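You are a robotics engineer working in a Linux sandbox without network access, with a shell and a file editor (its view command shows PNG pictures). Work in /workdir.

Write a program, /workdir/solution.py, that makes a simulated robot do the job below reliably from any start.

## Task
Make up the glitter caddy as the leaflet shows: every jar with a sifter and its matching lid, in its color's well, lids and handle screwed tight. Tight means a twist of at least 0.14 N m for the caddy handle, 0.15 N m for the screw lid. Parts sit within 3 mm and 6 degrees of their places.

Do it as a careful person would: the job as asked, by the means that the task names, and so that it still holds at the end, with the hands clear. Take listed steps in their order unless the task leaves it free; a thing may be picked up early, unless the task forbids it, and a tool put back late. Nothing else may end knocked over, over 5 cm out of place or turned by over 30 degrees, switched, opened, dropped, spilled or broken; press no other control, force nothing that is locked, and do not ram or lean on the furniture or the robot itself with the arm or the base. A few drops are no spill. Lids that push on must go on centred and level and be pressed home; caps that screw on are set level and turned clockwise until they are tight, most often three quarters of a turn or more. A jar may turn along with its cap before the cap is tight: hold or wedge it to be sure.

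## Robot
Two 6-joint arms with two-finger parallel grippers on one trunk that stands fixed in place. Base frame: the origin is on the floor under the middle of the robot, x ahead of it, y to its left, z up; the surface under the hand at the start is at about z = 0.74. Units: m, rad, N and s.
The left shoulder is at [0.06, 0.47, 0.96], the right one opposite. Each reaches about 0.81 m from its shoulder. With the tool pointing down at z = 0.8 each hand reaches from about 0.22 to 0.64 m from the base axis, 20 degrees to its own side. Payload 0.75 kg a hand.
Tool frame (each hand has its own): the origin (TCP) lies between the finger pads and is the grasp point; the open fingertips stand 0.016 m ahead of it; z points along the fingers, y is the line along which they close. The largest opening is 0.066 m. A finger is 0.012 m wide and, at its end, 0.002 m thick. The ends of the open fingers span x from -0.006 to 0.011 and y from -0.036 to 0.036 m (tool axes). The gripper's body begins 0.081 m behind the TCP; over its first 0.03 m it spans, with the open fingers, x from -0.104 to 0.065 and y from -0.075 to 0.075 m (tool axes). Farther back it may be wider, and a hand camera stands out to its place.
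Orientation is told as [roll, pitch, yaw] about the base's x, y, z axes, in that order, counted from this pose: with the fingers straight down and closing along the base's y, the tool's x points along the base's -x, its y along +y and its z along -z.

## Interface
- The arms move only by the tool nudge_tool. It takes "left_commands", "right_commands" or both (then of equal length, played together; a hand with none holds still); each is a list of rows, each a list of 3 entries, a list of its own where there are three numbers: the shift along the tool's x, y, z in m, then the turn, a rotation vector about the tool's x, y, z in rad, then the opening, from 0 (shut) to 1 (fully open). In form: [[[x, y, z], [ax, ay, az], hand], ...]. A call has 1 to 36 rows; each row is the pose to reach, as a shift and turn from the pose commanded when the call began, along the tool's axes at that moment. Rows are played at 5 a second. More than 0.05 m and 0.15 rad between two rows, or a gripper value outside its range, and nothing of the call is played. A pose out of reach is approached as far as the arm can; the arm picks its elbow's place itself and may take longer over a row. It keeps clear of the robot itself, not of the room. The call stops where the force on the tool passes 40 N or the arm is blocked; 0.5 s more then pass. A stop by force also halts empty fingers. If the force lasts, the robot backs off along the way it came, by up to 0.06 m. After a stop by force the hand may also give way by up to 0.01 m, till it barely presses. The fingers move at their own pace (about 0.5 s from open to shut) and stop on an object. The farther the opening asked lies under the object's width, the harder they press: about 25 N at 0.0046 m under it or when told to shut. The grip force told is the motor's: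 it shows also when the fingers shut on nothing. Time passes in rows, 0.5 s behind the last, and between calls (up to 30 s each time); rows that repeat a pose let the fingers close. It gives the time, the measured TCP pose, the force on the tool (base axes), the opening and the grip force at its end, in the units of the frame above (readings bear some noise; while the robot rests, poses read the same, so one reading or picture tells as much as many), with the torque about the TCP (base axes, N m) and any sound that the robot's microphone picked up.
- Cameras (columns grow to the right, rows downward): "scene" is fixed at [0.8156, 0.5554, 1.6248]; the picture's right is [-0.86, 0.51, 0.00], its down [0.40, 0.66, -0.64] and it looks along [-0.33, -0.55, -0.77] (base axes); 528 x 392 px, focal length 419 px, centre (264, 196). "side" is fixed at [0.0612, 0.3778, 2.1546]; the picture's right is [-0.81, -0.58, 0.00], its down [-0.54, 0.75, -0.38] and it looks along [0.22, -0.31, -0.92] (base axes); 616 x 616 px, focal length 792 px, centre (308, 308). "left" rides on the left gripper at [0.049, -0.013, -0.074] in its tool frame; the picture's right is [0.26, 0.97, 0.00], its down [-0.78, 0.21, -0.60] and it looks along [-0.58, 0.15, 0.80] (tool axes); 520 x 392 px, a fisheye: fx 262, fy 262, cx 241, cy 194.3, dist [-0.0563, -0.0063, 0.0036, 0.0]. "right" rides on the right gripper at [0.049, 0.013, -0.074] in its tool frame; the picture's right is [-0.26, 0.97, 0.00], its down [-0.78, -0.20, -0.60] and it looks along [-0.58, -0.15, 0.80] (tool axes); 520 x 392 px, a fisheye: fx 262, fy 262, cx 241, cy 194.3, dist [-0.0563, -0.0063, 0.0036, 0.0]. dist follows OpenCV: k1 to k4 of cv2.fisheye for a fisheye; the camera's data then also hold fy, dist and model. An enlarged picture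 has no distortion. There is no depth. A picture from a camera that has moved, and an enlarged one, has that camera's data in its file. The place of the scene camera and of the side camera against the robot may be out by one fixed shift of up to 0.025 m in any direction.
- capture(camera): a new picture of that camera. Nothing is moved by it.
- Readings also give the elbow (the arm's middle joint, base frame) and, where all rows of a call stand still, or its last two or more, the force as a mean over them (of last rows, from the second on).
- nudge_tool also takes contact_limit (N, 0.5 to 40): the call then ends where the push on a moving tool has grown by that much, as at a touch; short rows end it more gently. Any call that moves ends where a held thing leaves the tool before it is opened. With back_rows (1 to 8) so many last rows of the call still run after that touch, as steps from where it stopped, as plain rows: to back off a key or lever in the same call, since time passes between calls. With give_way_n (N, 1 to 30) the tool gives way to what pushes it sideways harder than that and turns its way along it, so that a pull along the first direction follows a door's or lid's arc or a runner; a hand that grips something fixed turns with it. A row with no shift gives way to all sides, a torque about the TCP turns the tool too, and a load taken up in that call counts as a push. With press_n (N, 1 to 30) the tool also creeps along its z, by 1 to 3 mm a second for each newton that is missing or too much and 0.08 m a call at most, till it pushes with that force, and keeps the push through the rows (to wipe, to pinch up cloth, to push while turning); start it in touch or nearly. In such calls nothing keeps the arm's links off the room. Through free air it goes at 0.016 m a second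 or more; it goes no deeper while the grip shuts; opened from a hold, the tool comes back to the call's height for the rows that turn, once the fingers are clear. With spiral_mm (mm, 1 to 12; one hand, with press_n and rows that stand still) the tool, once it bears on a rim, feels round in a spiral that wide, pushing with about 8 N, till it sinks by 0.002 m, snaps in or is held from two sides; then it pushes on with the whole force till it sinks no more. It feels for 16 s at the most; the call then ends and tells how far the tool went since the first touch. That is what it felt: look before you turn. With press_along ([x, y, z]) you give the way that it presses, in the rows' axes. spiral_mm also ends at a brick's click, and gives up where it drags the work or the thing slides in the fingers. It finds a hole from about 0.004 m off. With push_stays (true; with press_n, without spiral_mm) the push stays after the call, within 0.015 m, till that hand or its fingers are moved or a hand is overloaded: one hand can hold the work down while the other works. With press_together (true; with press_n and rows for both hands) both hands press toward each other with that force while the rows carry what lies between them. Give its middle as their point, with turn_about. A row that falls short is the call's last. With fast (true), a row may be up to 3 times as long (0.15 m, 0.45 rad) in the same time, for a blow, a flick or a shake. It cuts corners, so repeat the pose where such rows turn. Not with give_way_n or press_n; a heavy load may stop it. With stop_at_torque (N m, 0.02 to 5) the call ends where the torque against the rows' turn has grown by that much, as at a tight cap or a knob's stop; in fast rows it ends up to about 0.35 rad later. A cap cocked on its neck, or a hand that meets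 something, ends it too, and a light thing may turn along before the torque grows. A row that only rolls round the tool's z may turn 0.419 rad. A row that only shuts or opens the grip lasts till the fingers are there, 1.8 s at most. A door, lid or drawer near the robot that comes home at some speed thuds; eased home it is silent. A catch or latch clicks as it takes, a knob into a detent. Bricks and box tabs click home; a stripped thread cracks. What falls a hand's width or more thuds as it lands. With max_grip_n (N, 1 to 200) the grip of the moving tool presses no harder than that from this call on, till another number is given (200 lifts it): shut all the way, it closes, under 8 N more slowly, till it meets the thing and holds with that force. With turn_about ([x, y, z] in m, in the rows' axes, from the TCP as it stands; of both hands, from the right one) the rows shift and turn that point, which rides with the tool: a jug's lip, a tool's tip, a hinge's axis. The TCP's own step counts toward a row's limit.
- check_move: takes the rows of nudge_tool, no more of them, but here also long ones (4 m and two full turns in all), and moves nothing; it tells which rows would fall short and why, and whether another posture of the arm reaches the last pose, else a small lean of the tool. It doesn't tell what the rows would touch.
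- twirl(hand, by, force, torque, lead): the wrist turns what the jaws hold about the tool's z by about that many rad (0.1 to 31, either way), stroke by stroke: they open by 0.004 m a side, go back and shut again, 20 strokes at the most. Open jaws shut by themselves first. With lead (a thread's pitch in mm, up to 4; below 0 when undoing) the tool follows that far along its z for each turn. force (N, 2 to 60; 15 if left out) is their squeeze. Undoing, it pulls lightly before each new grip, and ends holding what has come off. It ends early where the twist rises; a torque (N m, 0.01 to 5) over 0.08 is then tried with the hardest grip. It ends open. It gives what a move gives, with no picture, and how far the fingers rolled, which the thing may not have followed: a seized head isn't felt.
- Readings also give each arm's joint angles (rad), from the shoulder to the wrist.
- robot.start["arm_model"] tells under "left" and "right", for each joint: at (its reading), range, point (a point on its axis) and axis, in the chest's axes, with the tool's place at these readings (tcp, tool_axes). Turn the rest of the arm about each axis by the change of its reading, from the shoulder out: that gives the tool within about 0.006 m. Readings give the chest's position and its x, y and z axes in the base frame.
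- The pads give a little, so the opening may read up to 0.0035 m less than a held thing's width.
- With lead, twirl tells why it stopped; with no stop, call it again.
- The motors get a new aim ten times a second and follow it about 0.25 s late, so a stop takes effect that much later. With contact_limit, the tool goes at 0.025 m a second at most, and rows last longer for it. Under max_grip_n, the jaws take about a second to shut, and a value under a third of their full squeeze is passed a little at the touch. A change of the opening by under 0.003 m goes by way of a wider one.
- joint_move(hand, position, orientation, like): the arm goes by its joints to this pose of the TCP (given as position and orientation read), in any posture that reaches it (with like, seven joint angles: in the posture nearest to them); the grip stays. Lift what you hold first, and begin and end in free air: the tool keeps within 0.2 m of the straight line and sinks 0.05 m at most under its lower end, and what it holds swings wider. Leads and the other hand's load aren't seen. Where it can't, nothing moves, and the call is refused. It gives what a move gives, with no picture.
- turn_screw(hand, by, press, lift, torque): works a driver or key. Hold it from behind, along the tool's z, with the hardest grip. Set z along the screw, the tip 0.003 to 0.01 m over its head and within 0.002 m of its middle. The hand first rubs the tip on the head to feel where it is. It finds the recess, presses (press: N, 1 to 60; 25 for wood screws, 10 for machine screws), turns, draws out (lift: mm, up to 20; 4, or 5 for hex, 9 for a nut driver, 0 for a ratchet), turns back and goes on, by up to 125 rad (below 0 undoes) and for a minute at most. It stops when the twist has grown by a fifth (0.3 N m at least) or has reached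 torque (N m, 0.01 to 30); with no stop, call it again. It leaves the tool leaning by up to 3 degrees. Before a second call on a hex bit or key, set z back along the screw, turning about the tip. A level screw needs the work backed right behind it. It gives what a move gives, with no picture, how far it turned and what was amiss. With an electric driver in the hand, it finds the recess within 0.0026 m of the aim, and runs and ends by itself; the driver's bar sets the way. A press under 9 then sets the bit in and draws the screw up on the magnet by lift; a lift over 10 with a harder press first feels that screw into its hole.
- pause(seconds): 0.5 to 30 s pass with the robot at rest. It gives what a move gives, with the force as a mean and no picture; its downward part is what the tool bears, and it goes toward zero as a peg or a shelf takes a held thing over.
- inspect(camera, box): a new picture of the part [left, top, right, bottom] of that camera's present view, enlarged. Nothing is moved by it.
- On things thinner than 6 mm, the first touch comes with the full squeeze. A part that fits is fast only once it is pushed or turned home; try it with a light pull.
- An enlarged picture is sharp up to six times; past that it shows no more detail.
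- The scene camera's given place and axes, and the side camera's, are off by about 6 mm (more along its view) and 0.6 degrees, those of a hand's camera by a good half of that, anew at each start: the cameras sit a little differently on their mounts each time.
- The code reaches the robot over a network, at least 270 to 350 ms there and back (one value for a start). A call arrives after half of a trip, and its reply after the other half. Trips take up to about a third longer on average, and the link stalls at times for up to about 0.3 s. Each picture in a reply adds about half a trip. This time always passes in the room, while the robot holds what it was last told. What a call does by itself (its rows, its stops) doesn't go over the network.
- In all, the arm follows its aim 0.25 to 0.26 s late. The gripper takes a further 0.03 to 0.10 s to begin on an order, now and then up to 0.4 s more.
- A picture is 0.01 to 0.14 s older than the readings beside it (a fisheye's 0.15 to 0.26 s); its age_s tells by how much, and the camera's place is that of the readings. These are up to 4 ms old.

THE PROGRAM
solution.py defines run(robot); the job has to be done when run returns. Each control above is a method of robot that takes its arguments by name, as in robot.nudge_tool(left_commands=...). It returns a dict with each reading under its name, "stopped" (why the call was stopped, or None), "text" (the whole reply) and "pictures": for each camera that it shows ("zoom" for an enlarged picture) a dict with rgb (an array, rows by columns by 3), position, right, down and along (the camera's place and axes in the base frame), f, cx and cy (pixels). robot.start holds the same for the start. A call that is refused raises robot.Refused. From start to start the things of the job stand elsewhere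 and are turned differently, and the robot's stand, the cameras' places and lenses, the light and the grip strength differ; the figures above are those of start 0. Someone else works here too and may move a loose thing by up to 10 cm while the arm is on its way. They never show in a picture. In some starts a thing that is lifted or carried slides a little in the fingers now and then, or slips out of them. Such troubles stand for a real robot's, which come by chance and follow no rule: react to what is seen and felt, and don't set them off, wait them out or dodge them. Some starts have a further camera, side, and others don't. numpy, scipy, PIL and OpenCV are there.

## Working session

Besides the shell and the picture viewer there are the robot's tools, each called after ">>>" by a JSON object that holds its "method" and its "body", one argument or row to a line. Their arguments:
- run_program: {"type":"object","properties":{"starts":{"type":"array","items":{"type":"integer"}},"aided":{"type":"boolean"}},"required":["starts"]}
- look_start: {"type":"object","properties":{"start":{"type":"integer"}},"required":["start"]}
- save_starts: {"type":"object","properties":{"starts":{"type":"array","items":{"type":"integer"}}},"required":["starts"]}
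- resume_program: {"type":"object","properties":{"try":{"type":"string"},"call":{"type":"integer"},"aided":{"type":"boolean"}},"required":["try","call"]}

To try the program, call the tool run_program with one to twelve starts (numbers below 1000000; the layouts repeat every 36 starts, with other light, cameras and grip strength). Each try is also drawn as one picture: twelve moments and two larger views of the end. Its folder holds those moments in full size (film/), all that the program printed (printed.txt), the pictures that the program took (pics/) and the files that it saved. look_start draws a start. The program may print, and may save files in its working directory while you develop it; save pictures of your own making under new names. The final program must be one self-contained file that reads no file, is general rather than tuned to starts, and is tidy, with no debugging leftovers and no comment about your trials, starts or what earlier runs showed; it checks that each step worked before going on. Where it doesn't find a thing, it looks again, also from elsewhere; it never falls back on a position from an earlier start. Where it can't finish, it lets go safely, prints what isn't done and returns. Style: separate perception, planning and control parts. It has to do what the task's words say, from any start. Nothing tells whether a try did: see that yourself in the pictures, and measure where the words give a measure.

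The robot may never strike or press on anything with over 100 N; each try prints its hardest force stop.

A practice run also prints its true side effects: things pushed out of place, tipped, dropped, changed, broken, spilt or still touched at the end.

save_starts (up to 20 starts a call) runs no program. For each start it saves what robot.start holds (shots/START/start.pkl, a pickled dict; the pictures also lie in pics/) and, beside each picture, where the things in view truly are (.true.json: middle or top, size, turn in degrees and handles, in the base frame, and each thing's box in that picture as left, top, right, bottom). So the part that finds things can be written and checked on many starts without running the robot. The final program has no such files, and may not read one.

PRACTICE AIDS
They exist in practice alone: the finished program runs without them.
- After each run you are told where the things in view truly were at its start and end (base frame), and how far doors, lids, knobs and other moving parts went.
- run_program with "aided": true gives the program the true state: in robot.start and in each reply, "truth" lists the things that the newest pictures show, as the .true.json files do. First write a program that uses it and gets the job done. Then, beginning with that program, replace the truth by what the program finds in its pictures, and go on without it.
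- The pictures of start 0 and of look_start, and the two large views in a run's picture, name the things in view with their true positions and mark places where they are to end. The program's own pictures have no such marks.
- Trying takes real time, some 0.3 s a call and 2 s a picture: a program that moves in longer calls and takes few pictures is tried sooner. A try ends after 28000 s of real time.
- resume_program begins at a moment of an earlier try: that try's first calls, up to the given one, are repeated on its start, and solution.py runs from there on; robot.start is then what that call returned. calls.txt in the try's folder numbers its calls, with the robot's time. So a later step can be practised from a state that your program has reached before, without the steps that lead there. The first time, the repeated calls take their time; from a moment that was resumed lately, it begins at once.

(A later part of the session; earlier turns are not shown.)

```bash
cd /workdir && cat src/75_scout.py src/38_locate.py
```

```text
# ======================================================================
# Control: looking
# ======================================================================

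class Scout:
    """Takes the hands' cameras where they are needed and keeps the world up to date."""

    SWEEPS = {"right": [(0.36, -0.1), (0.36, -0.32), (0.36, -0.54), (0.63, -0.54), (0.63, -0.32), (0.63, -0.1)],
              "left": [(0.36, 0.38), (0.63, 0.38), (0.63, 0.12), (0.36, 0.12)]}

    def __init__(self, hands, world):
        self.hands, self.world = hands, world

    def look(self, arm, point, distance, radius, slant=0.2, swing=0.0):
        arm.opening = 1.0
        self.hands.travel(arm, viewpoint(arm.chain, arm.eye.mount, point, distance, slant, swing))
        return arm.zoom(point, radius)

    def sweep(self, side, swing=0.0):
        """Pictures of all of the table on one side."""
        arm = self.hands.take(side)
        return [self.look(arm, np.array([x, y + 0.1 * swing, MAT_TOP]), 0.42, 0.23, swing=swing) for x, y in self.SWEEPS[side]]

    def get_bearings(self):
        """Finds out where the hands and their cameras truly are, and what lies where."""
        for swing in (0.0, 0.5, -0.5):
            views, sightings = [], []
            for side in SIDES:
                swept = self.sweep(side, swing)
                self.hands.working.eye.balance(swept)
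                views += swept
                sightings += self._tour(self.hands.working, [view for view, _ in sightings[-1:]] or swept)
            if len(sightings) >= 10:
                self.world.caddy, misses = calibrate([arm.eye for arm in self.hands.arms.values()], sightings)
                if max(misses) < 0.002:
                    break
        if self.world.caddy is None:
            raise Setback("the caddy wasn't found")
        views = [view.eye.corrected(view) for view in views]
        self.world.mat = Mat(views)
        for arm in self.hands.arms.values():
            arm.chain.wall = self.world.mat.corner[1] - TABLE_BORDER
        self._take_stock(views)

    def _tour(self, arm, views):
        """Sightings of the caddy, which is somewhere in the views, from telling postures."""
        caddy = max(map(find_caddy, views), key=lambda fit: fit.support * fit.visible)
        sightings = []
        for joints in calibration_postures(arm.eye, caddy.pose.p, 6) if caddy.support > 0.4 else ():
            arm.swing(joints)
            for radius in (0.135, 0.3):
                view = arm.zoom(caddy.pose.p, radius)
                fit = find_caddy(view)
                if fit.support > 0.55 and fit.visible > 0.7:
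                    sightings.append((view, view.pose.inverse() @ fit.pose))
                    break
        return sightings

    def _take_stock(self, views):
        self.world.find_parts(views)
        self.world.clutter = find_clutter(views, self.world.mat, self.world.clouds())

    def find(self, parts):
        """Looks all over the table, from new angles each time, till these parts are found."""
        for swing in (0.6, -0.6, 0.0):
            if all(part.pose for part in parts):
                return
            first = self.hands.working.side
            self._take_stock([view for side in sorted(SIDES, key=lambda side: side != first) for view in self.sweep(side, swing)])

    def _views_round(self, arm, point, distance, radius):
        return [self.look(arm, point, distance, radius, slant, swing) for slant, swing in ((0.55, 0.8), (0.05, 0.0), (0.55, -0.8))]

    def look_round(self, arm, point, distance=0.3, radius=0.17):
        """Looks at the surroundings of a point from three sides."""
        self.world.find_parts(self._views_round(arm, point, distance, radius))

    def examine(self, part):
        """Finds out afresh how a part lies."""
        part.lose()
        self.look_round(self.hands.take_nearest(part.last_spot), part.last_spot, 0.24, 0.06 + 0.6 * part.shape.length)
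        if not part.pose:
            raise Setback(f"the {part} isn't where it was")

    def spot(self, arm, part):
        """Makes sure from close by where a loose part is."""
        view = arm.zoom(part.ends, 0.04)
        fit = fit_near([view], self.world.edges(part, part.pose), part.pose, freedom(0.003, 0.0015, 0.03, 0.03), around(0.008, 0.002))
        self._update(part, fit, SEEN[part.shape] * (0.9 if self.world.is_awkward(part) else 1.15))

    @staticmethod
    def _update(part, fit, least):
        if fit.support < least:
            part.lose()
            raise Setback(f"the {part} isn't where it was")
        part.pose = fit.pose

    def check_hold(self, arm, view=None):
        """Updates where the load sits between the fingers; True if it is plainly about where it was."""
        part, before = arm.load, arm.load.ends
        fit = fit_held(part, view or arm.zoom(part.ends, 0.04), arm.pose, arm.hold)
        if fit.support > HELD:
            part.pose, arm.hold = fit.pose, arm.pose.inverse() @ fit.pose
        return fit.support > SEEN[part.shape] and max(map(norm, part.ends - before)) < 0.005

    def check_caddy(self, views):
        """Follows small shifts of the caddy."""
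        world = self.world
        fit = fit_near(views, unhidden(ring_edges, world.caddy, world.covers(world.caddy.p)), world.caddy,
                       freedom(0.003, 0.0, yaw=0.04), around(0.006, yaw=0.08))
        if fit.support < 0.45:
            raise Setback("the caddy isn't where it was")
        world.move_caddy(fit.pose)

    def find_caddy_again(self, arm):
        world = self.world
        for distance, swing in ((0.28, 0.0), (0.42, 0.6), (0.42, -0.6)):
            view = self.look(arm, world.caddy.p, distance, 0.6 * distance, swing=swing)
            rough = find_caddy(view).pose
            starts = world.caddy, Pose(rotation(UP * bearing(rough.R[:, 0])), [*rough.p[:2], world.caddy.p[2]])
            edges = unhidden(ring_edges, world.caddy, [part for part in world.parts if part.placed])
            fit = max((fit_near([view], edges, start, freedom(0.008, 0.0, yaw=0.1), around(0.012, yaw=0.12))
                       for start in starts), key=lambda fit: fit.support)
            if fit.support > 0.55:
                world.move_caddy(fit.pose)
                return
        raise Setback("the caddy wasn't found")

    def centre(self, view, part):
        """Updates where a placed part stands within the play of its seat."""
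        start = self.world.seat(part) if part.shape is JAR else part.pose
        fit = fit_edges([view], self.world.edges(part, start), start, freedom(0.001, 0.0), (0.0035, 0.002))
        self._update(part, fit, -1.0 if part.shape is JAR else HELD)  # from above, a jar hardly stands out from its ring

    def measure(self, views, part):
        """Updates the pose of a part that has been let go at its seat."""
        self._update(part, self.world.fit_seated(part, views, part.pose.p), SEATED[part.shape])

    def confirm(self, views, parts):
        """Counts parts as done if the pictures show them in their places."""
        self.check_caddy(views)
        for part in parts:
            self.measure(views, part)
            if not self.world.sits(part):
                part.lose()
                raise Setback(f"the {part} doesn't sit in its place")
            self.world.settle(part)

    def check_result(self):
        """Has a last look at the finished caddy."""
        world, arm = self.world, self.hands.working
        self.find_caddy_again(arm)
        self.confirm(self._views_round(arm, world.caddy.p + UP * 0.04, 0.27, 0.12), [*world.lids, world.handle])


# ======================================================================
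# Perception: where a part is
# ======================================================================

SEEN = {JAR: 0.38, SIFTER: 0.52, LID: 0.63, HANDLE: 0.42}  # the least support of a loose part
PLAIN = {JAR: 0.6, SIFTER: 0.7, LID: 0.74, HANDLE: 0.55}  # with this much, nothing else is tried
SEATED = {JAR: 0.34, SIFTER: 0.72, LID: 0.57, HANDLE: 0.38}  # the least support of a part at its seat
HELD = 0.28  # the least support of a part in the fingers' shade
PROUD = {JAR: 0.006, SIFTER: 0.0028, LID: 0.0035, HANDLE: 0.0045}  # a part that seems higher over its seat isn't in it


def views_of(views, spot):
    """The sharpest few of the views that show a spot."""
    ring = spot + 0.012 * circle(6)
    showing = [view for view in views if view.shows_clearly(view.project(ring)).mean() > 0.6]
    return sorted(showing, key=lambda view: norm(view.pose.p - spot) / view.f)[:4]


def fit_loose(part, views, world, spot):
    """The pose of a loose part near a spot: upright, tilted on the mat's edge, or any other way up."""
    shape, best = part.shape, Fit(Pose(p=spot), 0.0, 0.0)
    rise, covers = 0.04 * world.over_caddy(spot), world.covers(spot, part)

    def refined(pose, tilt):
        fit = fit_edges(views, unhidden(part.edges, pose, covers), pose, freedom(0.005, 0.002, tilt, tilt), (0.007, 0.005, 0.003))
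        fit.support -= world.doubt(part, fit.pose)
        return fit

    for tilts, count in (((0.0,), 1), ((0.25, 0.55), 4), ((0.9, 1.55, 2.7, math.pi), 6)) if views else ():
        axes = [leaning(tilt, way) for tilt in tilts for way in circle(1 + round(22 * math.sin(tilt)))]
        starts = [world.rest(part, axis, spot - shape.bulk * axis).raised(rise) for axis in axes]
        rough = [search(views, part.edges, start, around(0.016, rise, 0.004), 0.002, 1)[0] for start in starts]
        fits = [refined(pose, 0.15 * (count > 1)) for _, pose in sorted(rough, key=lambda entry: -entry[0])[:count]]
        best = max([best, *fits], key=lambda fit: fit.worth)
        if best.support > PLAIN[shape] and (count > 1 or not world.on_edge(part, best.pose)):
            break
    return best


def fit_near(views, edges_from, start, spread, steps):
    """The best fit at a pose or, where the pictures say so, at one of the steps away from it."""
    def merit(fit):
        step = np.r_[fit.pose.p - start.p, np.cross(start.z, fit.pose.z)]
        surprise = np.sum(np.linalg.lstsq(np.transpose(spread), step, rcond=None)[0] ** 2)
        return (fit.support - 0.2) * fit.length / max(fits[0].length, 0.05) - 0.008 * min(surprise, 18)

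    starts = [start] + [pose for _, pose in search(views, edges_from, start, steps, 0.0006, 4)]
    fits = [fit_edges(views, edges_from, pose, spread, (0.0035, 0.002)) for pose in starts]
    return max(fits, key=merit)


def centred(hold, shape):
    """A part's pose in the tool's frame once the closing fingers have squared it up."""
    axis = unit(hold.z * [1, 0, 1])
    return Pose.along(axis, hold @ (UP * shape.grip) * [1, 0, 1] - shape.grip * axis)


def fit_held(part, view, tool, hold):
    """Where a part sits between the fingers; it may have slid, sunk, or swung about the pads."""
    start, closing = tool @ hold, tool.R[:, 1]
    shifts = np.c_[tool.R.T, np.zeros((3, 3))] * [[0.0017], [0.0008], [0.0015]]
    turns = np.array([0.06 * closing, (0.05 if part.shape is HANDLE else 0.015) * np.cross(closing, start.z)])
    spread = np.r_[shifts, np.c_[np.cross(turns, start.p - tool @ PAD), turns]]
    sinking = 0.002 * unit(closing * closing[2] - UP)
    slips = lattice((np.r_[np.cross(sinking, closing), 0, 0, 0], -5, 5), (spread[3], -7, 7),
                    (np.r_[sinking, 0, 0, 0], -4, int(min(0.034, 0.75 * part.shape.length) / 0.002)))
    return fit_near([view], part.edges, start, spread, slips)


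def unhidden(edges_from, pose, covers):
    """A model's edges without what the covering parts hide of it at about this pose."""
    def edges(eye):
        left = edges_from(eye)
        for cover in covers:
            left = [edge.clear_of(eye, cover.shape, pose.inverse() @ cover.pose) for edge in left]
        return left
    return edges


class World:
    """What is known of the table, the caddy and the parts."""

    def __init__(self):
        self.jars = [Part(JAR, colour, colour) for colour in COLOURS]
        self.sifters = [Part(SIFTER, "white", colour) for colour in COLOURS]
        self.lids = [Part(LID, colour, colour) for colour in COLOURS]
        self.handle = Part(HANDLE, "brown")
        self.parts = [*self.lids, *self.jars, *self.sifters, self.handle]
        self.caddy = self.mat = None
        self.clutter = np.zeros(Grid.SHAPE)

    @property
    def loose(self):
        return [part for part in self.parts if part.pose and not part.placed]

    def others(self, *without):
        return [part for part in self.parts if part.pose and part not in without]

    def under(self, part):
        """The parts that this one goes on, the lowest first."""
        shapes = {SIFTER: (JAR,), LID: (JAR, SIFTER)}.get(part.shape, ())
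        return [other for other in self.parts if other.well == part.well and other.shape in shapes]

    def seat(self, part):
        """Where a part belongs."""
        base = self.caddy @ well_centre(part.well) if part.well else self.caddy.p
        for jar in self.under(part)[:1]:
            base = (jar.pose if jar.placed else self.seat(jar)).p
        return Pose(p=base + UP * part.shape.seat)

    def sits(self, part, slack=0.0):
        """Whether a part is in its place, or at most the slack above it, as far as a picture can tell."""
        miss = self.seat(part).inverse() @ part.pose
        return norm(miss.p[:2]) < 0.008 and miss.p[2] < slack + PROUD[part.shape] and miss.z[2] > 0.994

    def settle(self, part):
        part.pose = Pose(p=[*part.pose.p[:2], self.seat(part).p[2]])
        part.placed = part.done = True

    def is_awkward(self, part):
        """Whether it takes more than one picture to tell how a part lies."""
        return part.pose.z[2] < 0.995 or self.on_edge(part, part.pose) or self.over_caddy(part.pose.p)

    def move_caddy(self, pose):
        for part in self.parts:
            if part.placed:
                part.pose = pose @ self.caddy.inverse() @ part.pose
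        self.caddy = pose

    def clouds(self, *without):
        middles = [np.zeros(3), *map(well_centre, COLOURS)]
        caddy = [PETAL.skin(0.002) + middle - UP * CADDY_HEIGHT / 2 for middle in middles]
        caddy += [STUD.skin(0.002) + UP * STUD.length / 2] * (STUD not in without)
        return [self.caddy @ cloud for cloud in caddy] + [part.cloud for part in self.others(*without)]

    def heights(self, *without):
        """The top of the ground, the caddy or a part over each cell."""
        heights, points = self.mat.ground.copy(), np.concatenate(self.clouds(*without))
        np.maximum.at(heights, Grid.index(points), points[:, 2])
        return heights

    def covers(self, point, *without):
        """The parts near enough to hide something at this point."""
        return [part for part in self.others(*without) if norm(level(part.pose.p - point)) < 0.16]

    def edges(self, part, pose):
        """The edges of a part at this pose that its neighbours and, for a jar, its well leave in sight."""
        covers = self.covers(pose.p, part, *self.under(part))
        if part.shape is JAR and norm(pose.p - self.seat(part).p) < 0.02:
            covers.append(Part(PETAL, None, pose=Pose(p=self.caddy @ well_centre(part.well) - UP * CADDY_HEIGHT / 2)))
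        return unhidden(part.edges, pose, covers)

    def fit_seated(self, part, views, point):
        """The pose of a part near a point at its seat; it may stand high or askew."""
        start = Pose(p=point)
        return fit_near(views, self.edges(part, start), start, freedom(0.002, 0.003, 0.04), around(0.006, 0.008))

    def rest(self, part, axis, point):
        """The pose of a part that stands on the ground with this axis, its middle over the point."""
        shape = part.shape
        low = point + shape.radius * unit(level(axis)) * axis[2] - axis * shape.length / 2 * abs(axis[2])
        return Pose.along(axis, [*point[:2], Grid.at(self.mat.ground, low) + shape.depth(axis)])

    def on_edge(self, part, pose):
        return -part.shape.radius - 0.01 < Grid.at(self.mat.margin, pose.p) < 0.008

    def floor(self, points):
        """The height of the table, the mat, the caddy or a well's bottom under each point, the lower one near an edge."""
        local = level(self.caddy.inverse() @ points)
        from_well = np.min([np.linalg.norm(local - well_centre(colour), axis=-1) for colour in COLOURS], axis=0)
        inside = np.minimum(from_well, np.linalg.norm(local, axis=-1)) < PETAL.radius - 0.004
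        return np.where(inside, self.caddy.p[2] - WELL_DEPTH * (from_well < WELL_RADIUS + 0.004), Grid.at(self.mat.ground, points))

    def doubt(self, part, pose):
        """How much speaks against a part resting at this pose, in terms of support."""
        skin = pose @ part.shape.skin(0.005)
        gap = np.min(skin[:, 2] - self.floor(skin))
        wall = pose @ part.shape.skin(0.005, ends=False)
        overlaps = [other.shape.penetration(other.pose.inverse() @ wall) for other in self.others() if other.placed]
        misfit = max(-gap, 0.0 if self.over_caddy(pose.p) else gap, *overlaps)
        overhanging = 0.004 - part.shape.body[0, 0] < Grid.at(self.mat.margin, pose.p) < -0.003
        unsteady = overhanging if pose.z[2] > 0.9999 else not self.on_edge(part, pose)
        return 20 * max(0.0, misfit - 0.005) + 0.04 * unsteady + 0.06 * (pose.z[2] < -0.5)

    def over_caddy(self, point):
        return norm(level(point - self.caddy.p)) < CADDY_RADIUS

    def find_parts(self, views):
        """Forgets the loose parts that the views show to be gone, and looks for all that are missing."""
        for part in self.loose:
            fit = fit_edges(views_of(views, part.spot), self.edges(part, part.pose), part.pose, freedom(0.002, 0.001), (0.005, 0.003))
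            if fit.visible > 0.8 and fit.support < 0.7 * SEEN[part.shape]:
                part.lose()
        missing = [part for part in self.parts if not part.pose]
        spots = find_spots(views, sorted({part.paint for part in missing}), self.caddy.p) if missing else {}

        @cache
        def fit_at(shape, paint, spot):
            return fit_loose(Part(shape, paint), views_of(views, np.array(spot)), self, np.array(spot))

        for part in missing:
            fits = []
            for fit in itertools.chain(self._fits_at_seat(part, views),
                                       (fit_at(part.shape, part.paint, tuple(spot)) for spot in self._likely(part, spots[part.paint]))):
                if fit.support > SEEN[part.shape] and fit.visible > 0.9 and self._vacant(part, fit.pose.p):
                    fits.append(fit)
                    if fit.support > PLAIN[part.shape] and not self.over_caddy(fit.pose.p):
                        break
            if fits:
                part.pose = max(fits, key=lambda fit: fit.worth).pose

    def _fits_at_seat(self, part, views):
        """A part that went missing over the caddy may well be in its place."""
        seat = self.seat(part).p
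        if part.last_spot is not None and self.over_caddy(part.last_spot):
            fit = self.fit_seated(part, views_of(views, seat), seat)
            if fit.pose.p[2] > seat[2] - 0.0025:
                yield fit

    def _likely(self, part, spots):
        """The spots worth a closer look; on the caddy only for a part that has gone missing."""
        spots = [spot for spot in spots if self._vacant(part, spot)]
        likely = [spot for spot in spots if not self.over_caddy(spot)][:5 if part.shape is SIFTER else 3]
        if part.last_spot is not None:
            likely += [part.last_spot, *[spot for spot in spots if self.over_caddy(spot)][:3]]
            likely += [self.caddy @ well_centre(part.well) + UP * 0.02] if part.well else []
        return likely

    def _vacant(self, part, point):
        """Whether a part can be at this point: on the open table or the caddy, and not where another is known to be."""
        in_the_open = (Grid.at(self.mat.openness, point) > (0.1 if part.shape is HANDLE else 0.3)
                       and Grid.at(self.mat.margin, point) > -TABLE_BORDER)
        return ((in_the_open or self.over_caddy(point))
                and all(norm(level(point - other.spot)) > 0.028 for other in self.loose)
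                and all(norm(point - other.pose.p) > 0.014 for other in self.others(*self.under(part)) if other.placed))
```

```bash
cd /workdir && cat src/60_plan.py src/70_arm.py
```

```text
# ======================================================================
# Planning: grasps, places and paths
# ======================================================================

SCREWING_SIDE, HELPING_SIDE = SIDES = "right", "left"
STATION_REACH = 0.505  # from the screwing arm's shoulder to the caddy's stud
LIFT = 0.06
STAND_OFF = Pose(p=[0.0, 0.0, -0.065])  # from a grasp to where the hand has a last look
SLANTS = np.radians([0, *np.ravel(np.outer([10, 20, 30, 38, 46, 55, 65, 80, 95, 115, 134], [1, -1]))])
SEATING_SLANT = {JAR: np.radians([-21, 39]), SIFTER: np.radians([-21, 21]), LID: (-0.01, 0.01), HANDLE: (-0.01, 0.01)}
ROOM_TO_GRASP, ROOM_TO_LEAVE = 0.009, 0.005
MAKESHIFTS = ((ROOM_TO_GRASP, 0.0, 0.0), (0.004, 0.0, 0.8), (0.004, 0.004, 1.2), (0.004, 0.008, 1.8))  # room, rise, cost


def holding(shape, slant):
    """A part's pose in the tool's frame when the fingers lean against its axis by the slant."""
    R = rotation([0, slant, 0]) @ np.diag([1.0, -1.0, -1.0])
    return Pose(R, PAD - R[:, 2] * shape.grip)


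def open_gap(shape, room):
    return min(FULL_GAP, 2 * (shape.radius + room))


def brought_to(tool, hold, goal):
    """The tool's pose, least changed, in which what it holds has the goal's place and axis."""
    return Pose(rotation_onto((tool @ hold).z, goal.z) @ (tool @ hold).R, goal.p) @ hold.inverse()


class Obstacles:
    """Height maps of all that stands on the table, grown by a margin."""

    def __init__(self, world, *without, across=0.003, above=0.0015):
        self.sure, self.unsure = (cv2.dilate(layer, Grid.disc(across)) + above for layer in (world.heights(*without), world.clutter))

    @classmethod
    def for_travel(cls, world, load):
        """With wide margins, and wherever someone may have pushed a loose part since it was seen."""
        obstacles = cls(world, load, across=0.018, above=0.015)
        for part in world.loose:
            if part is not load:
                near = Grid.distances(part.pose.p) < 0.125
                obstacles.sure[near] = np.maximum(obstacles.sure[near], part.cloud[:, 2].max() + 0.01)
        return obstacles

    def cost(self, points):
        """About 1 for a solid collision; less for a graze, or where clutter only may be."""
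        index, z = Grid.index(points), points[..., 2]
        sure = np.clip((self.sure[index] - z) / 0.004, 0, 1)
        unsure = np.clip((self.unsure[index] - z) / 0.008, 0, 1) * np.interp(z, [0.77, 0.84], [0.8, 0.2])
        return float(sure.max() + unsure.max() + sure.mean() + unsure.mean())


@dataclass
class Stance:
    cost: float
    tool: Pose


def best_stance(chain, pose, hold, gap, obstacles, roll=0.0, failed=()):
    """The best way round a part's axis for the hand to hold it at this pose, if there is one."""
    stances, points = [], gripper_points(gap)
    for turn in np.arange(24) * math.pi / 12:
        tool = pose @ Pose(rotation(UP * turn)) @ hold.inverse()
        if tool.z[2] < 0.1 and all(map(chain.reaches, (tool, tool.raised(LIFT), tool @ STAND_OFF))):
            joints = chain.inverse(tool)
            if abs(joints[5]) < 2.7:
                cloud = tool @ points
                strain = 8 * max(0.0, chain.stretch(tool) - 0.93) + 0.1 * abs(joints[3]) + 0.04 * abs(joints[5] - roll)
                strain += 0.7 * sum(norm(tool.step_to(other) * [10, 10, 10, 1, 1, 1]) < 0.3 for other in failed)
                stances.append(Stance(10 * obstacles.cost(np.r_[cloud, cloud - 0.03 * tool.z]) + strain + (1 + tool.z[2]), tool))
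    return min(stances, key=lambda stance: stance.cost, default=None)


@dataclass
class Grasp(Stance):
    side: str
    slant: float
    hold: Pose
    gap: float


@dataclass
class Transfer:
    """One arm takes a part at the grasp and brings it to the goal."""
    cost: float
    grasp: Grasp
    goal: Pose
    seats: bool


class Planner:
    TOLERABLE = 5.0

    def __init__(self, world, chains):
        self.world, self.chains = world, chains
        self.failed = []  # the stances that were tried since a part was last picked up

    def release(self, part, side, hold, goal, obstacles, roll=0.0):
        """How to hold a part at a goal. On the mat it may be let go from a little higher."""
        goal = goal if self.world.over_caddy(goal.p) else goal.raised(0.005)
        return best_stance(self.chains[side], goal, hold, open_gap(part.shape, ROOM_TO_LEAVE), obstacles, roll, self.failed)

    def grasps(self, part, obstacles):
        """The best grasp for each arm and slant; with a narrower opening or higher up where there is little room."""
        on_a_neck = part.shape is SIFTER and self.world.over_caddy(part.pose.p)  # a full grip would take the jar along
        for (side, chain), slant in itertools.product(self.chains.items(), SLANTS):
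            found = []
            for room, rise, cost in MAKESHIFTS[2 * on_a_neck:]:
                gap = open_gap(part.shape, room)
                stance = best_stance(chain, part.pose.raised(rise), holding(part.shape, slant), gap, obstacles, failed=self.failed)
                if stance:
                    found.append(Grasp(stance.cost + cost, stance.tool, side, slant, stance.tool.inverse() @ part.pose, gap))
                if not stance or stance.cost < 1.3:
                    break
            yield from sorted(found, key=lambda grasp: grasp.cost)[:1]

    def transfer(self, part, keep_out=None):
        """The next move of a part: to its seat if one grasp does it, else to a better spot on the mat.

        With keep_out (points), it only moves away from those."""
        world, others = self.world, Obstacles(self.world, part)
        grasps = list(self.grasps(part, others))

        def options(goal, chosen, extra, obstacles=others):
            for grasp in chosen:
                if release := self.release(part, grasp.side, grasp.hold, goal, obstacles):
                    yield Transfer(grasp.cost + release.cost + 0.5 * abs(grasp.slant) + extra, grasp, goal, seats=not extra)

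        def stages():
            if keep_out is None:
                low, high = SEATING_SLANT[part.shape]
                yield options(world.seat(part), [grasp for grasp in grasps if low < grasp.slant < high], 0.0,
                              Obstacles(world, part, *world.under(part)))
            spots = self._free_spots(part, keep_out)
            for cost, spot in spots:
                yield options(world.rest(part, UP, spot), grasps, 1.5 + cost)
            for cost, spot in spots if part.pose.z[2] < 0.8 else ():
                for side, chain in self.chains.items():
                    outward = unit(level(spot - chain.shoulder))
                    for axis in circle(4) @ rotation(-UP * bearing(outward)):
                        yield options(world.rest(part, axis, spot), [grasp for grasp in grasps if grasp.side == side],
                                      3.0 + cost + abs(axis @ outward) + 2 * (part.pose.z[2] > -0.3))

        found = []
        for count, stage in enumerate(stages()):
            found += stage
            if count % 5 == 0 and any(option.cost < self.TOLERABLE - 2 * option.seats for option in found):
                break
        return min(found, key=lambda option: option.cost, default=None)

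    def put_down(self, part, side, hold):
        """A free spot, upright or else lying, for a part that is in the hand."""
        obstacles = Obstacles(self.world, part)
        for axis in (UP, *circle(4), -UP, part.pose.z):
            for _, spot in self._free_spots(part):
                goal = self.world.rest(part, axis, spot)
                release = self.release(part, side, hold, goal, obstacles)
                if release and release.cost < self.TOLERABLE:
                    return goal
        return None

    def _free_spots(self, part, keep_out=None):
        """Roomy spots on the mat with their costs, those first that the screwing arm reaches best."""
        taken = (self.world.heights(part) > MAT_TOP + 0.002) | (self.world.clutter > 0)
        room = ndimage.distance_transform_edt(~taken) * Grid.CELL
        for point in [self.world.caddy.p] if keep_out is None else keep_out:
            room = np.minimum(room, Grid.distances(point) - CADDY_RADIUS - 0.01)
        reach = Grid.distances(self.chains[SCREWING_SIDE].shoulder)
        costs = 20 * np.maximum(0.06 - room, 0) + 6 * np.maximum(reach - 0.53, 0) + Grid.distances(part.pose.p)
        costs += 0.1 * sum(Grid.distances(tool.p) < 0.08 for tool in self.failed)
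        costs[(room < 0.036) | (self.world.mat.margin < 0.028)] = np.inf
        spots = []
        while len(spots) < 30 and np.isfinite(costs.min()):
            cell = np.unravel_index(costs.argmin(), costs.shape)
            spots.append((costs[cell], Grid.POINTS[cell]))
            costs[Grid.distances(Grid.POINTS[cell]) < 0.05] = np.inf
        return spots

    def caddy_track(self):
        """Points from the caddy to where one hand reaches every well from straight above."""
        world, helper = self.world, self.chains[HELPING_SIDE]
        allowed = (Grid.distances(self.chains[SCREWING_SIDE].shoulder) < STATION_REACH) & (world.mat.margin > 0.08)
        clear = ndimage.distance_transform_edt(world.clutter == 0) * Grid.CELL

        def cost(track):
            return (norm(level(track[-1] - helper.shoulder)) + 0.02 * len(self.in_the_way(track))
                    + max(0.0, CADDY_RADIUS - Grid.at(world.mat.margin, track[-1]))
                    + 3 * max(0.0, CADDY_RADIUS + 0.01 - Grid.at(clear, track[-1])))

        stations = Grid.POINTS[::2, ::2][allowed[::2, ::2]] + UP * world.caddy.p[2]
        return min((np.linspace(world.caddy.p, station, 8) for station in stations), key=cost)

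    def caddy_in_reach(self):
        return norm(level(self.world.caddy.p - self.chains[SCREWING_SIDE].shoulder)) < STATION_REACH + 0.012

    def in_the_way(self, track):
        def gap(part):
            return np.linalg.norm(level(track[:, None] - [*part.ends, part.pose.p]), axis=2).min() - CADDY_RADIUS - part.shape.radius
        return [part for part in self.world.loose if gap(part) < (0.022 if part.shape is HANDLE else 0.012)]

    def sequence(self):
        """All parts in the leaflet's order, each kind beginning with the well that is hardest to reach.

        The sifters are alike, so those near the helping arm are given the wells near it."""
        world, helper, screwer = self.world, self.chains[HELPING_SIDE].shoulder, self.chains[SCREWING_SIDE].shoulder
        jars = sorted(world.jars, key=lambda jar: -norm(world.seat(jar).p - helper))
        sifters = sorted(world.sifters, key=lambda sifter: -norm(sifter.pose.p - helper) if sifter.pose else 0)
        for sifter, jar in zip(sifters, jars):
            sifter.well = jar.well
        lids = sorted(world.lids, key=lambda lid: -norm(world.caddy @ well_centre(lid.well) - screwer))
        return [*jars, *sifters, *lids, world.handle]


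def route(chain, joints, goal, points, obstacles):
    """Joint angles from here to a pose, over what is in the way and no higher than that takes."""
    start, options = chain.forward(joints), []
    lowest = min(start.p[2], goal.p[2])
    for rise in np.arange(0, 0.3, 0.015):
        first, last = (chain.nearest(pose.raised(max(0.0, lowest + rise - pose.p[2]))) for pose in (start, goal))
        cruise = joint_steps(chain.inverse(first), chain.inverse(last), np.array([0.02, 0.03, 0.04, 0.08, 0.06, 0.15]))
        poses = [chain.forward(step) for step in cruise]
        cost = obstacles.cost(np.array([pose @ points for pose in poses])) + any(map(chain.is_cramped, poses))
        options.append((cost + 0.5 * rise, first, cruise, last))
        if cost == 0:
            break
    _, first, cruise, last = min(options, key=lambda option: option[0])
    return chain.line(start, first) + cruise + chain.line(last, goal)


def is_high(tool):
    """Whether the gripper is above even the tallest part."""
    return (tool @ gripper_points(FULL_GAP))[:, 2].min() > MAT_TOP + HANDLE.length + 0.03


def viewpoint(chain, mount, point, distance, slant=0.2, swing=0.0):
    """A tool pose from which the hand's camera looks down at a point, as nearly as asked as the arm allows."""
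    aim = unit(mount.z + 1.2 * UP)
    changes = lattice(([0.05, 0, 0], -8, 20), ([0, 0.3, 0], -4, 4), ([0, 0, 0.03], -2, 4))
    for tilt, turn, farther in changes[np.argsort(np.linalg.norm(changes * [1, 0.7, 6], axis=1))]:
        R = tool_axes(bearing(point - chain.shoulder) + swing + turn, slant + tilt - angle_between(aim, UP))
        tool = Pose(R, point - R @ (mount.p + (distance + farther) * aim))
        if chain.reaches(tool) and is_high(tool):
            return tool
    return resting_pose(chain)


def resting_pose(chain):
    return Pose(tool_axes(0.0), chain.shoulder + [0.3, 0.0, 0.06])


def peeping_pose(eye, tool, point, closeness):
    """The tool, shifted a little so that its camera sees the point past what it holds."""
    camera = tool @ eye.mount
    sight = unit(tool.z + closeness * camera.z)
    shift = level(point - camera.p - sight * (point - camera.p)[2] / min(sight[2], -0.5))
    poses = [tool.shifted(unit(shift) * min(norm(shift), most)) for most in (0.06, 0.04, 0.02)]
    return next(filter(eye.chain.reaches, map(eye.chain.nearest, poses)), tool)


def calibration_postures(eye, point, count):
    """Postures, high over everything, whose views of a point tell most about an arm's errors."""
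    chain, mount, options = eye.chain, eye.mount, []
    for pitch, lean, roll, distance in itertools.product((0, 0.35, 0.7, 1.0), (-0.35, 0, 0.35),
                                                         (-1.6, -0.8, 0, 0.8, 1.6), (0.22, 0.26, 0.3, 0.36)):
        R = tool_axes(bearing(point - chain.shoulder), pitch) @ rotation([lean, 0, 0]) @ rotation([0, 0, roll])
        tool = Pose(R, point - R @ (mount.p + distance * unit(mount.z + 0.6 * UP)))
        steep = unit((tool @ mount).p - point)[2] > 0.6
        if steep and is_high(tool) and chain.reaches(tool) and tool.p[0] < point[0] + 0.02:
            joints = chain.inverse(tool)
            gains = np.c_[eye.sensitivity(joints, point) * HandEye.SPREAD, np.diag([0.05, 0.05, 0.05, 0, 0, 0.1])]
            gains /= SIGHTING_NOISE[:, None]
            options.append((joints, gains.T @ gains))
    known, postures = np.eye(18), []
    while options and len(postures) < count:
        joints, gain = options.pop(int(np.argmax([np.linalg.slogdet(known + option[1])[1] for option in options])))
        known = known + gain
        postures.append(joints)
    return sorted(postures, key=lambda joints: joints[5])


# ======================================================================
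# Control: the arms
# ======================================================================

class Setback(Exception):
    """A step didn't work out; it can be tried again after a new look."""


class Arm:
    """Moves one hand through true poses, allowing for its joints' offsets, sag and friction."""

    ROWS_PER_CALL = 36

    def __init__(self, robot, side):
        self.robot, self.side = robot, side
        self.chain = Chain(robot.start["arm_model"][side], np.round(robot.start["chest position"], 3))
        self.eye = HandEye(self.chain)
        self.opening = 1.0
        self.command = None  # the motors' aim
        self.adrift = True  # the aim is lost after a stop or a move by feel
        self.load = self.hold = None  # the part in the hand and its pose in the tool's frame
        self._read(robot.start)
        self.lens = self.eye.view(robot.start["pictures"][side], self.motors, self.gap)

    @property
    def joints(self):
        return self.motors + self.eye.offsets

    @property
    def pose(self):
        return self.chain.forward(self.joints)

    def _read(self, reply):
        turn = Rotation.from_euler("xyz", reply[f"{self.side}_orientation"]).as_matrix()
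        self._stand_at(self.chain.inverse(Pose(turn @ TOOL_DOWN, reply[f"{self.side}_position"])))
        self.gap = reply[f"{self.side}_finger_gap"]
        self.squeeze = reply[f"{self.side}_finger_force"]

    def _stand_at(self, motors):
        self.motors = motors
        if self.load:
            self.load.pose = self.pose @ self.hold

    def _call(self, name, **arguments):
        try:
            return getattr(self.robot, name)(**arguments)
        except self.robot.Refused as reason:
            self.adrift = True
            raise Setback(f"the robot refused a call: {reason}") from reason

    def _nudge(self, steps, **feel):
        """Plays rows of six numbers and returns why they were stopped, if they were."""
        rows = [[step[:3].tolist(), step[3:].tolist(), self.opening] for step in steps]
        reply = self._call("nudge_tool", **{f"{self.side}_commands": rows}, **feel)
        self._read(self._call("pause", seconds=1.0) if reply["stopped"] and not feel else reply)
        stopped = reply["stopped"] or ("a pose was out of reach" if "out of reach" in reply["text"] else "")
        self.adrift |= bool(feel or stopped)
        if self.load and not self.holds(self.load.shape):
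            part, self.load = self.load, None
            if not part.placed:
                part.lose()
            raise Setback(f"the {part} slipped out of the fingers")
        return stopped

    def _lag_limits(self, motors):
        """How far each joint trails its command while its angle rises, and while it falls."""
        load = norm((self.chain.links(motors)[2][3] - self.chain.shoulder)[:2]) / 0.52
        return (np.radians([-0.1, 1.3 * load - 0.85, 0.0, -0.12, -0.15, -0.15]),
                np.radians([0.1, 1.9 * load**2, 0.4, 0.12, 0.25, 0.1]))

    def _commands(self, path):
        """Motor commands that take up each joint's slack along a path of true joint angles."""
        motors, (least, most) = self.motors, self._lag_limits(self.motors)
        lag = np.clip(motors - self.command, least - 0.012, most + 0.012)  # any more is a push on something
        for joints in path:
            change = np.clip(joints - self.eye.offsets, *self.chain.ends.T) - motors
            motors = motors + change
            slack = np.where(change > 0, *self._lag_limits(motors)) - lag
            rate = np.where(slack * change < 0, 5.0, 0.1) * np.abs(change)
            lag = lag + np.clip(slack, -rate, rate)
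            yield motors - lag

    def relax(self):
        """Aims the motors so that the hand stays where it is without pushing."""
        self.command = self.motors - np.mean(self._lag_limits(self.motors), axis=0)
        aim, sign = self.chain.forward(self.command), self.chain.handedness
        with suppress(Setback):  # refused close to the robot's body; the next move tries again
            reply = self._call("joint_move", hand=self.side, position=aim.p.tolist(),
                               orientation=Rotation.from_matrix(aim.R @ TOOL_DOWN).as_euler("xyz").tolist(),
                               like=np.insert(self.command * [sign, 1, 1, sign, 1, sign], 2, 0.0).tolist())
            self._read(reply)
            self.adrift = bool(reply["stopped"])

    def follow(self, path, stride=0.04):
        """Goes through true joint angles and eases into the last."""
        if self.adrift:
            self.relax()
        stops = [self.command]
        for command in self._commands(path):
            stops += joint_steps(stops[-1], command, 0.04)
        poses = [self.chain.forward(stop) for stop in stops]
        steps = np.array([a.step_to(b) for a, b in zip(poses, poses[1:])])
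        lengths = np.maximum(np.linalg.norm(steps[:, :3], axis=1) / stride, np.linalg.norm(steps[:, 3:], axis=1) / 0.135)
        marks = np.r_[0, np.cumsum(lengths + 1e-6)]
        to_go = np.r_[np.arange(0.9, marks[-1], 1.0)[::-1], [d for d in (0.35, 0.1) if d < marks[-1]], 0]
        rows = list(np.column_stack([np.interp(marks[-1] - to_go, marks, joint) for joint in np.transpose(stops)]))
        while rows:
            aim = self.chain.forward(self.command)
            steps = [aim.step_to(self.chain.forward(row)) for row in rows[:self.ROWS_PER_CALL]]
            steps = list(itertools.takewhile(lambda step: norm(step[3:]) < 2.0, steps))
            self.command, rows = rows[len(steps) - 1], rows[len(steps):]
            if stopped := self._nudge(steps):
                raise Setback(stopped)

    def move(self, pose, stride=0.02):
        self.follow(self.chain.line(self.pose, self.chain.nearest(pose)), stride)

    def swing(self, joints):
        self.follow(joint_steps(self.joints, joints, 0.1))

    def line_up(self, pose, way, tolerance, point=PAD):
        """Creeps along a way up to a pose, till a point of the tool is on that line."""
        self.move(pose.shifted(-0.008 * way))
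        for distance in (0.006, 0.004, 0.003, 0.002, 0.001, 0.0):
            if norm(np.cross(self.pose @ point - pose @ point, way)) < tolerance:
                return
            self.move(pose.shifted(-distance * way), 0.01)

    def grip(self, gap):
        self.opening = min(1.0, gap / FULL_GAP)
        self._nudge([np.zeros(6)] * 2)

    def holds(self, shape):
        return 1.3 * shape.radius < self.gap < 2 * shape.radius + 0.002

    def let_go(self):
        if self.adrift:
            self.relax()
        part, self.load = self.load, None
        self.grip(open_gap(part.shape, ROOM_TO_LEAVE) if part else self.gap + 2 * ROOM_TO_GRASP)

    def roll_to(self, roll):
        """Rolls the open hand on the spot."""
        if self.adrift:
            self.relax()
        angles = joint_steps(0.0, roll - self.joints[5], 0.4)
        self.command = self.command + np.eye(6)[5] * angles[-1]
        self._nudge([np.eye(6)[5] * angle for angle in angles])

    def twist(self, angle, pace, press, torque):
        """Presses on the load and turns it clockwise by up to the angle; True if the torque was met."""
        if self.adrift:
            self.relax()
        start, pivot = self.load.pose, level(self.hold.p)
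        angles = np.r_[np.zeros(2), np.arange(pace, min(angle, self.chain.limits[5, 1] - self.motors[5]), pace)]
        steps = [np.r_[pivot - rotation(UP * angle) @ pivot, UP * angle] for angle in angles]
        stopped = self._nudge(steps, press_n=press, stop_at_torque=torque)
        if self.load.pose.p[2] > start.p[2] + 0.005:  # the robot has backed off, with all that hangs on the thread
            self.move(brought_to(self.pose, self.hold, start), 0.005)
        return "torque" in stopped

    def zoom(self, points, radius):
        """An enlarged picture of what lies within the radius of some points."""
        lens, points = self.lens, np.atleast_2d(points)
        lens.pose = self.pose @ self.eye.mount
        pixels, radii = lens.project(points), np.array([[radius * lens.scale(point)] for point in points])
        low, high = np.min(pixels - radii, axis=0), np.max(pixels + radii, axis=0)
        half = min(np.max(high - low), lens.height) / 2
        middle = np.clip((low + high) / 2, half, np.array([lens.width, lens.height]) - half)
        reply = self._call("inspect", camera=self.side, box=[int(v) for v in np.r_[middle - half, middle + half]])
        view = self.eye.view(reply["pictures"]["zoom"], self.motors, self.gap)
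        self._stand_at(view.motors)
        return view


class Hands:
    """Both arms; only one at a time works over the table."""

    def __init__(self, robot, world):
        self.world = world
        self.arms = {side: Arm(robot, side) for side in SIDES}
        self.working = self.arms[SCREWING_SIDE]

    def take(self, side):
        for arm in self.arms.values():
            if arm.side != side:
                self.park(arm)
        self.working = self.arms[side]
        return self.working

    def take_nearest(self, point):
        return self.take(min(SIDES, key=lambda side: norm(point - self.arms[side].chain.shoulder)))

    def park(self, arm):
        rest = resting_pose(arm.chain)
        if norm(arm.pose.p - rest.p) > 0.03:
            self.travel(arm, rest)

    def travel(self, arm, goal):
        goal = arm.chain.nearest(goal)
        if self.world.mat is None:
            arm.swing(arm.chain.inverse(goal))
            return
        points = np.r_[gripper_points(FULL_GAP), arm.hold @ arm.load.shape.skin(0.012) if arm.load else [PAD]]
        arm.follow(route(arm.chain, arm.joints, goal, points, Obstacles.for_travel(self.world, arm.load)))
```

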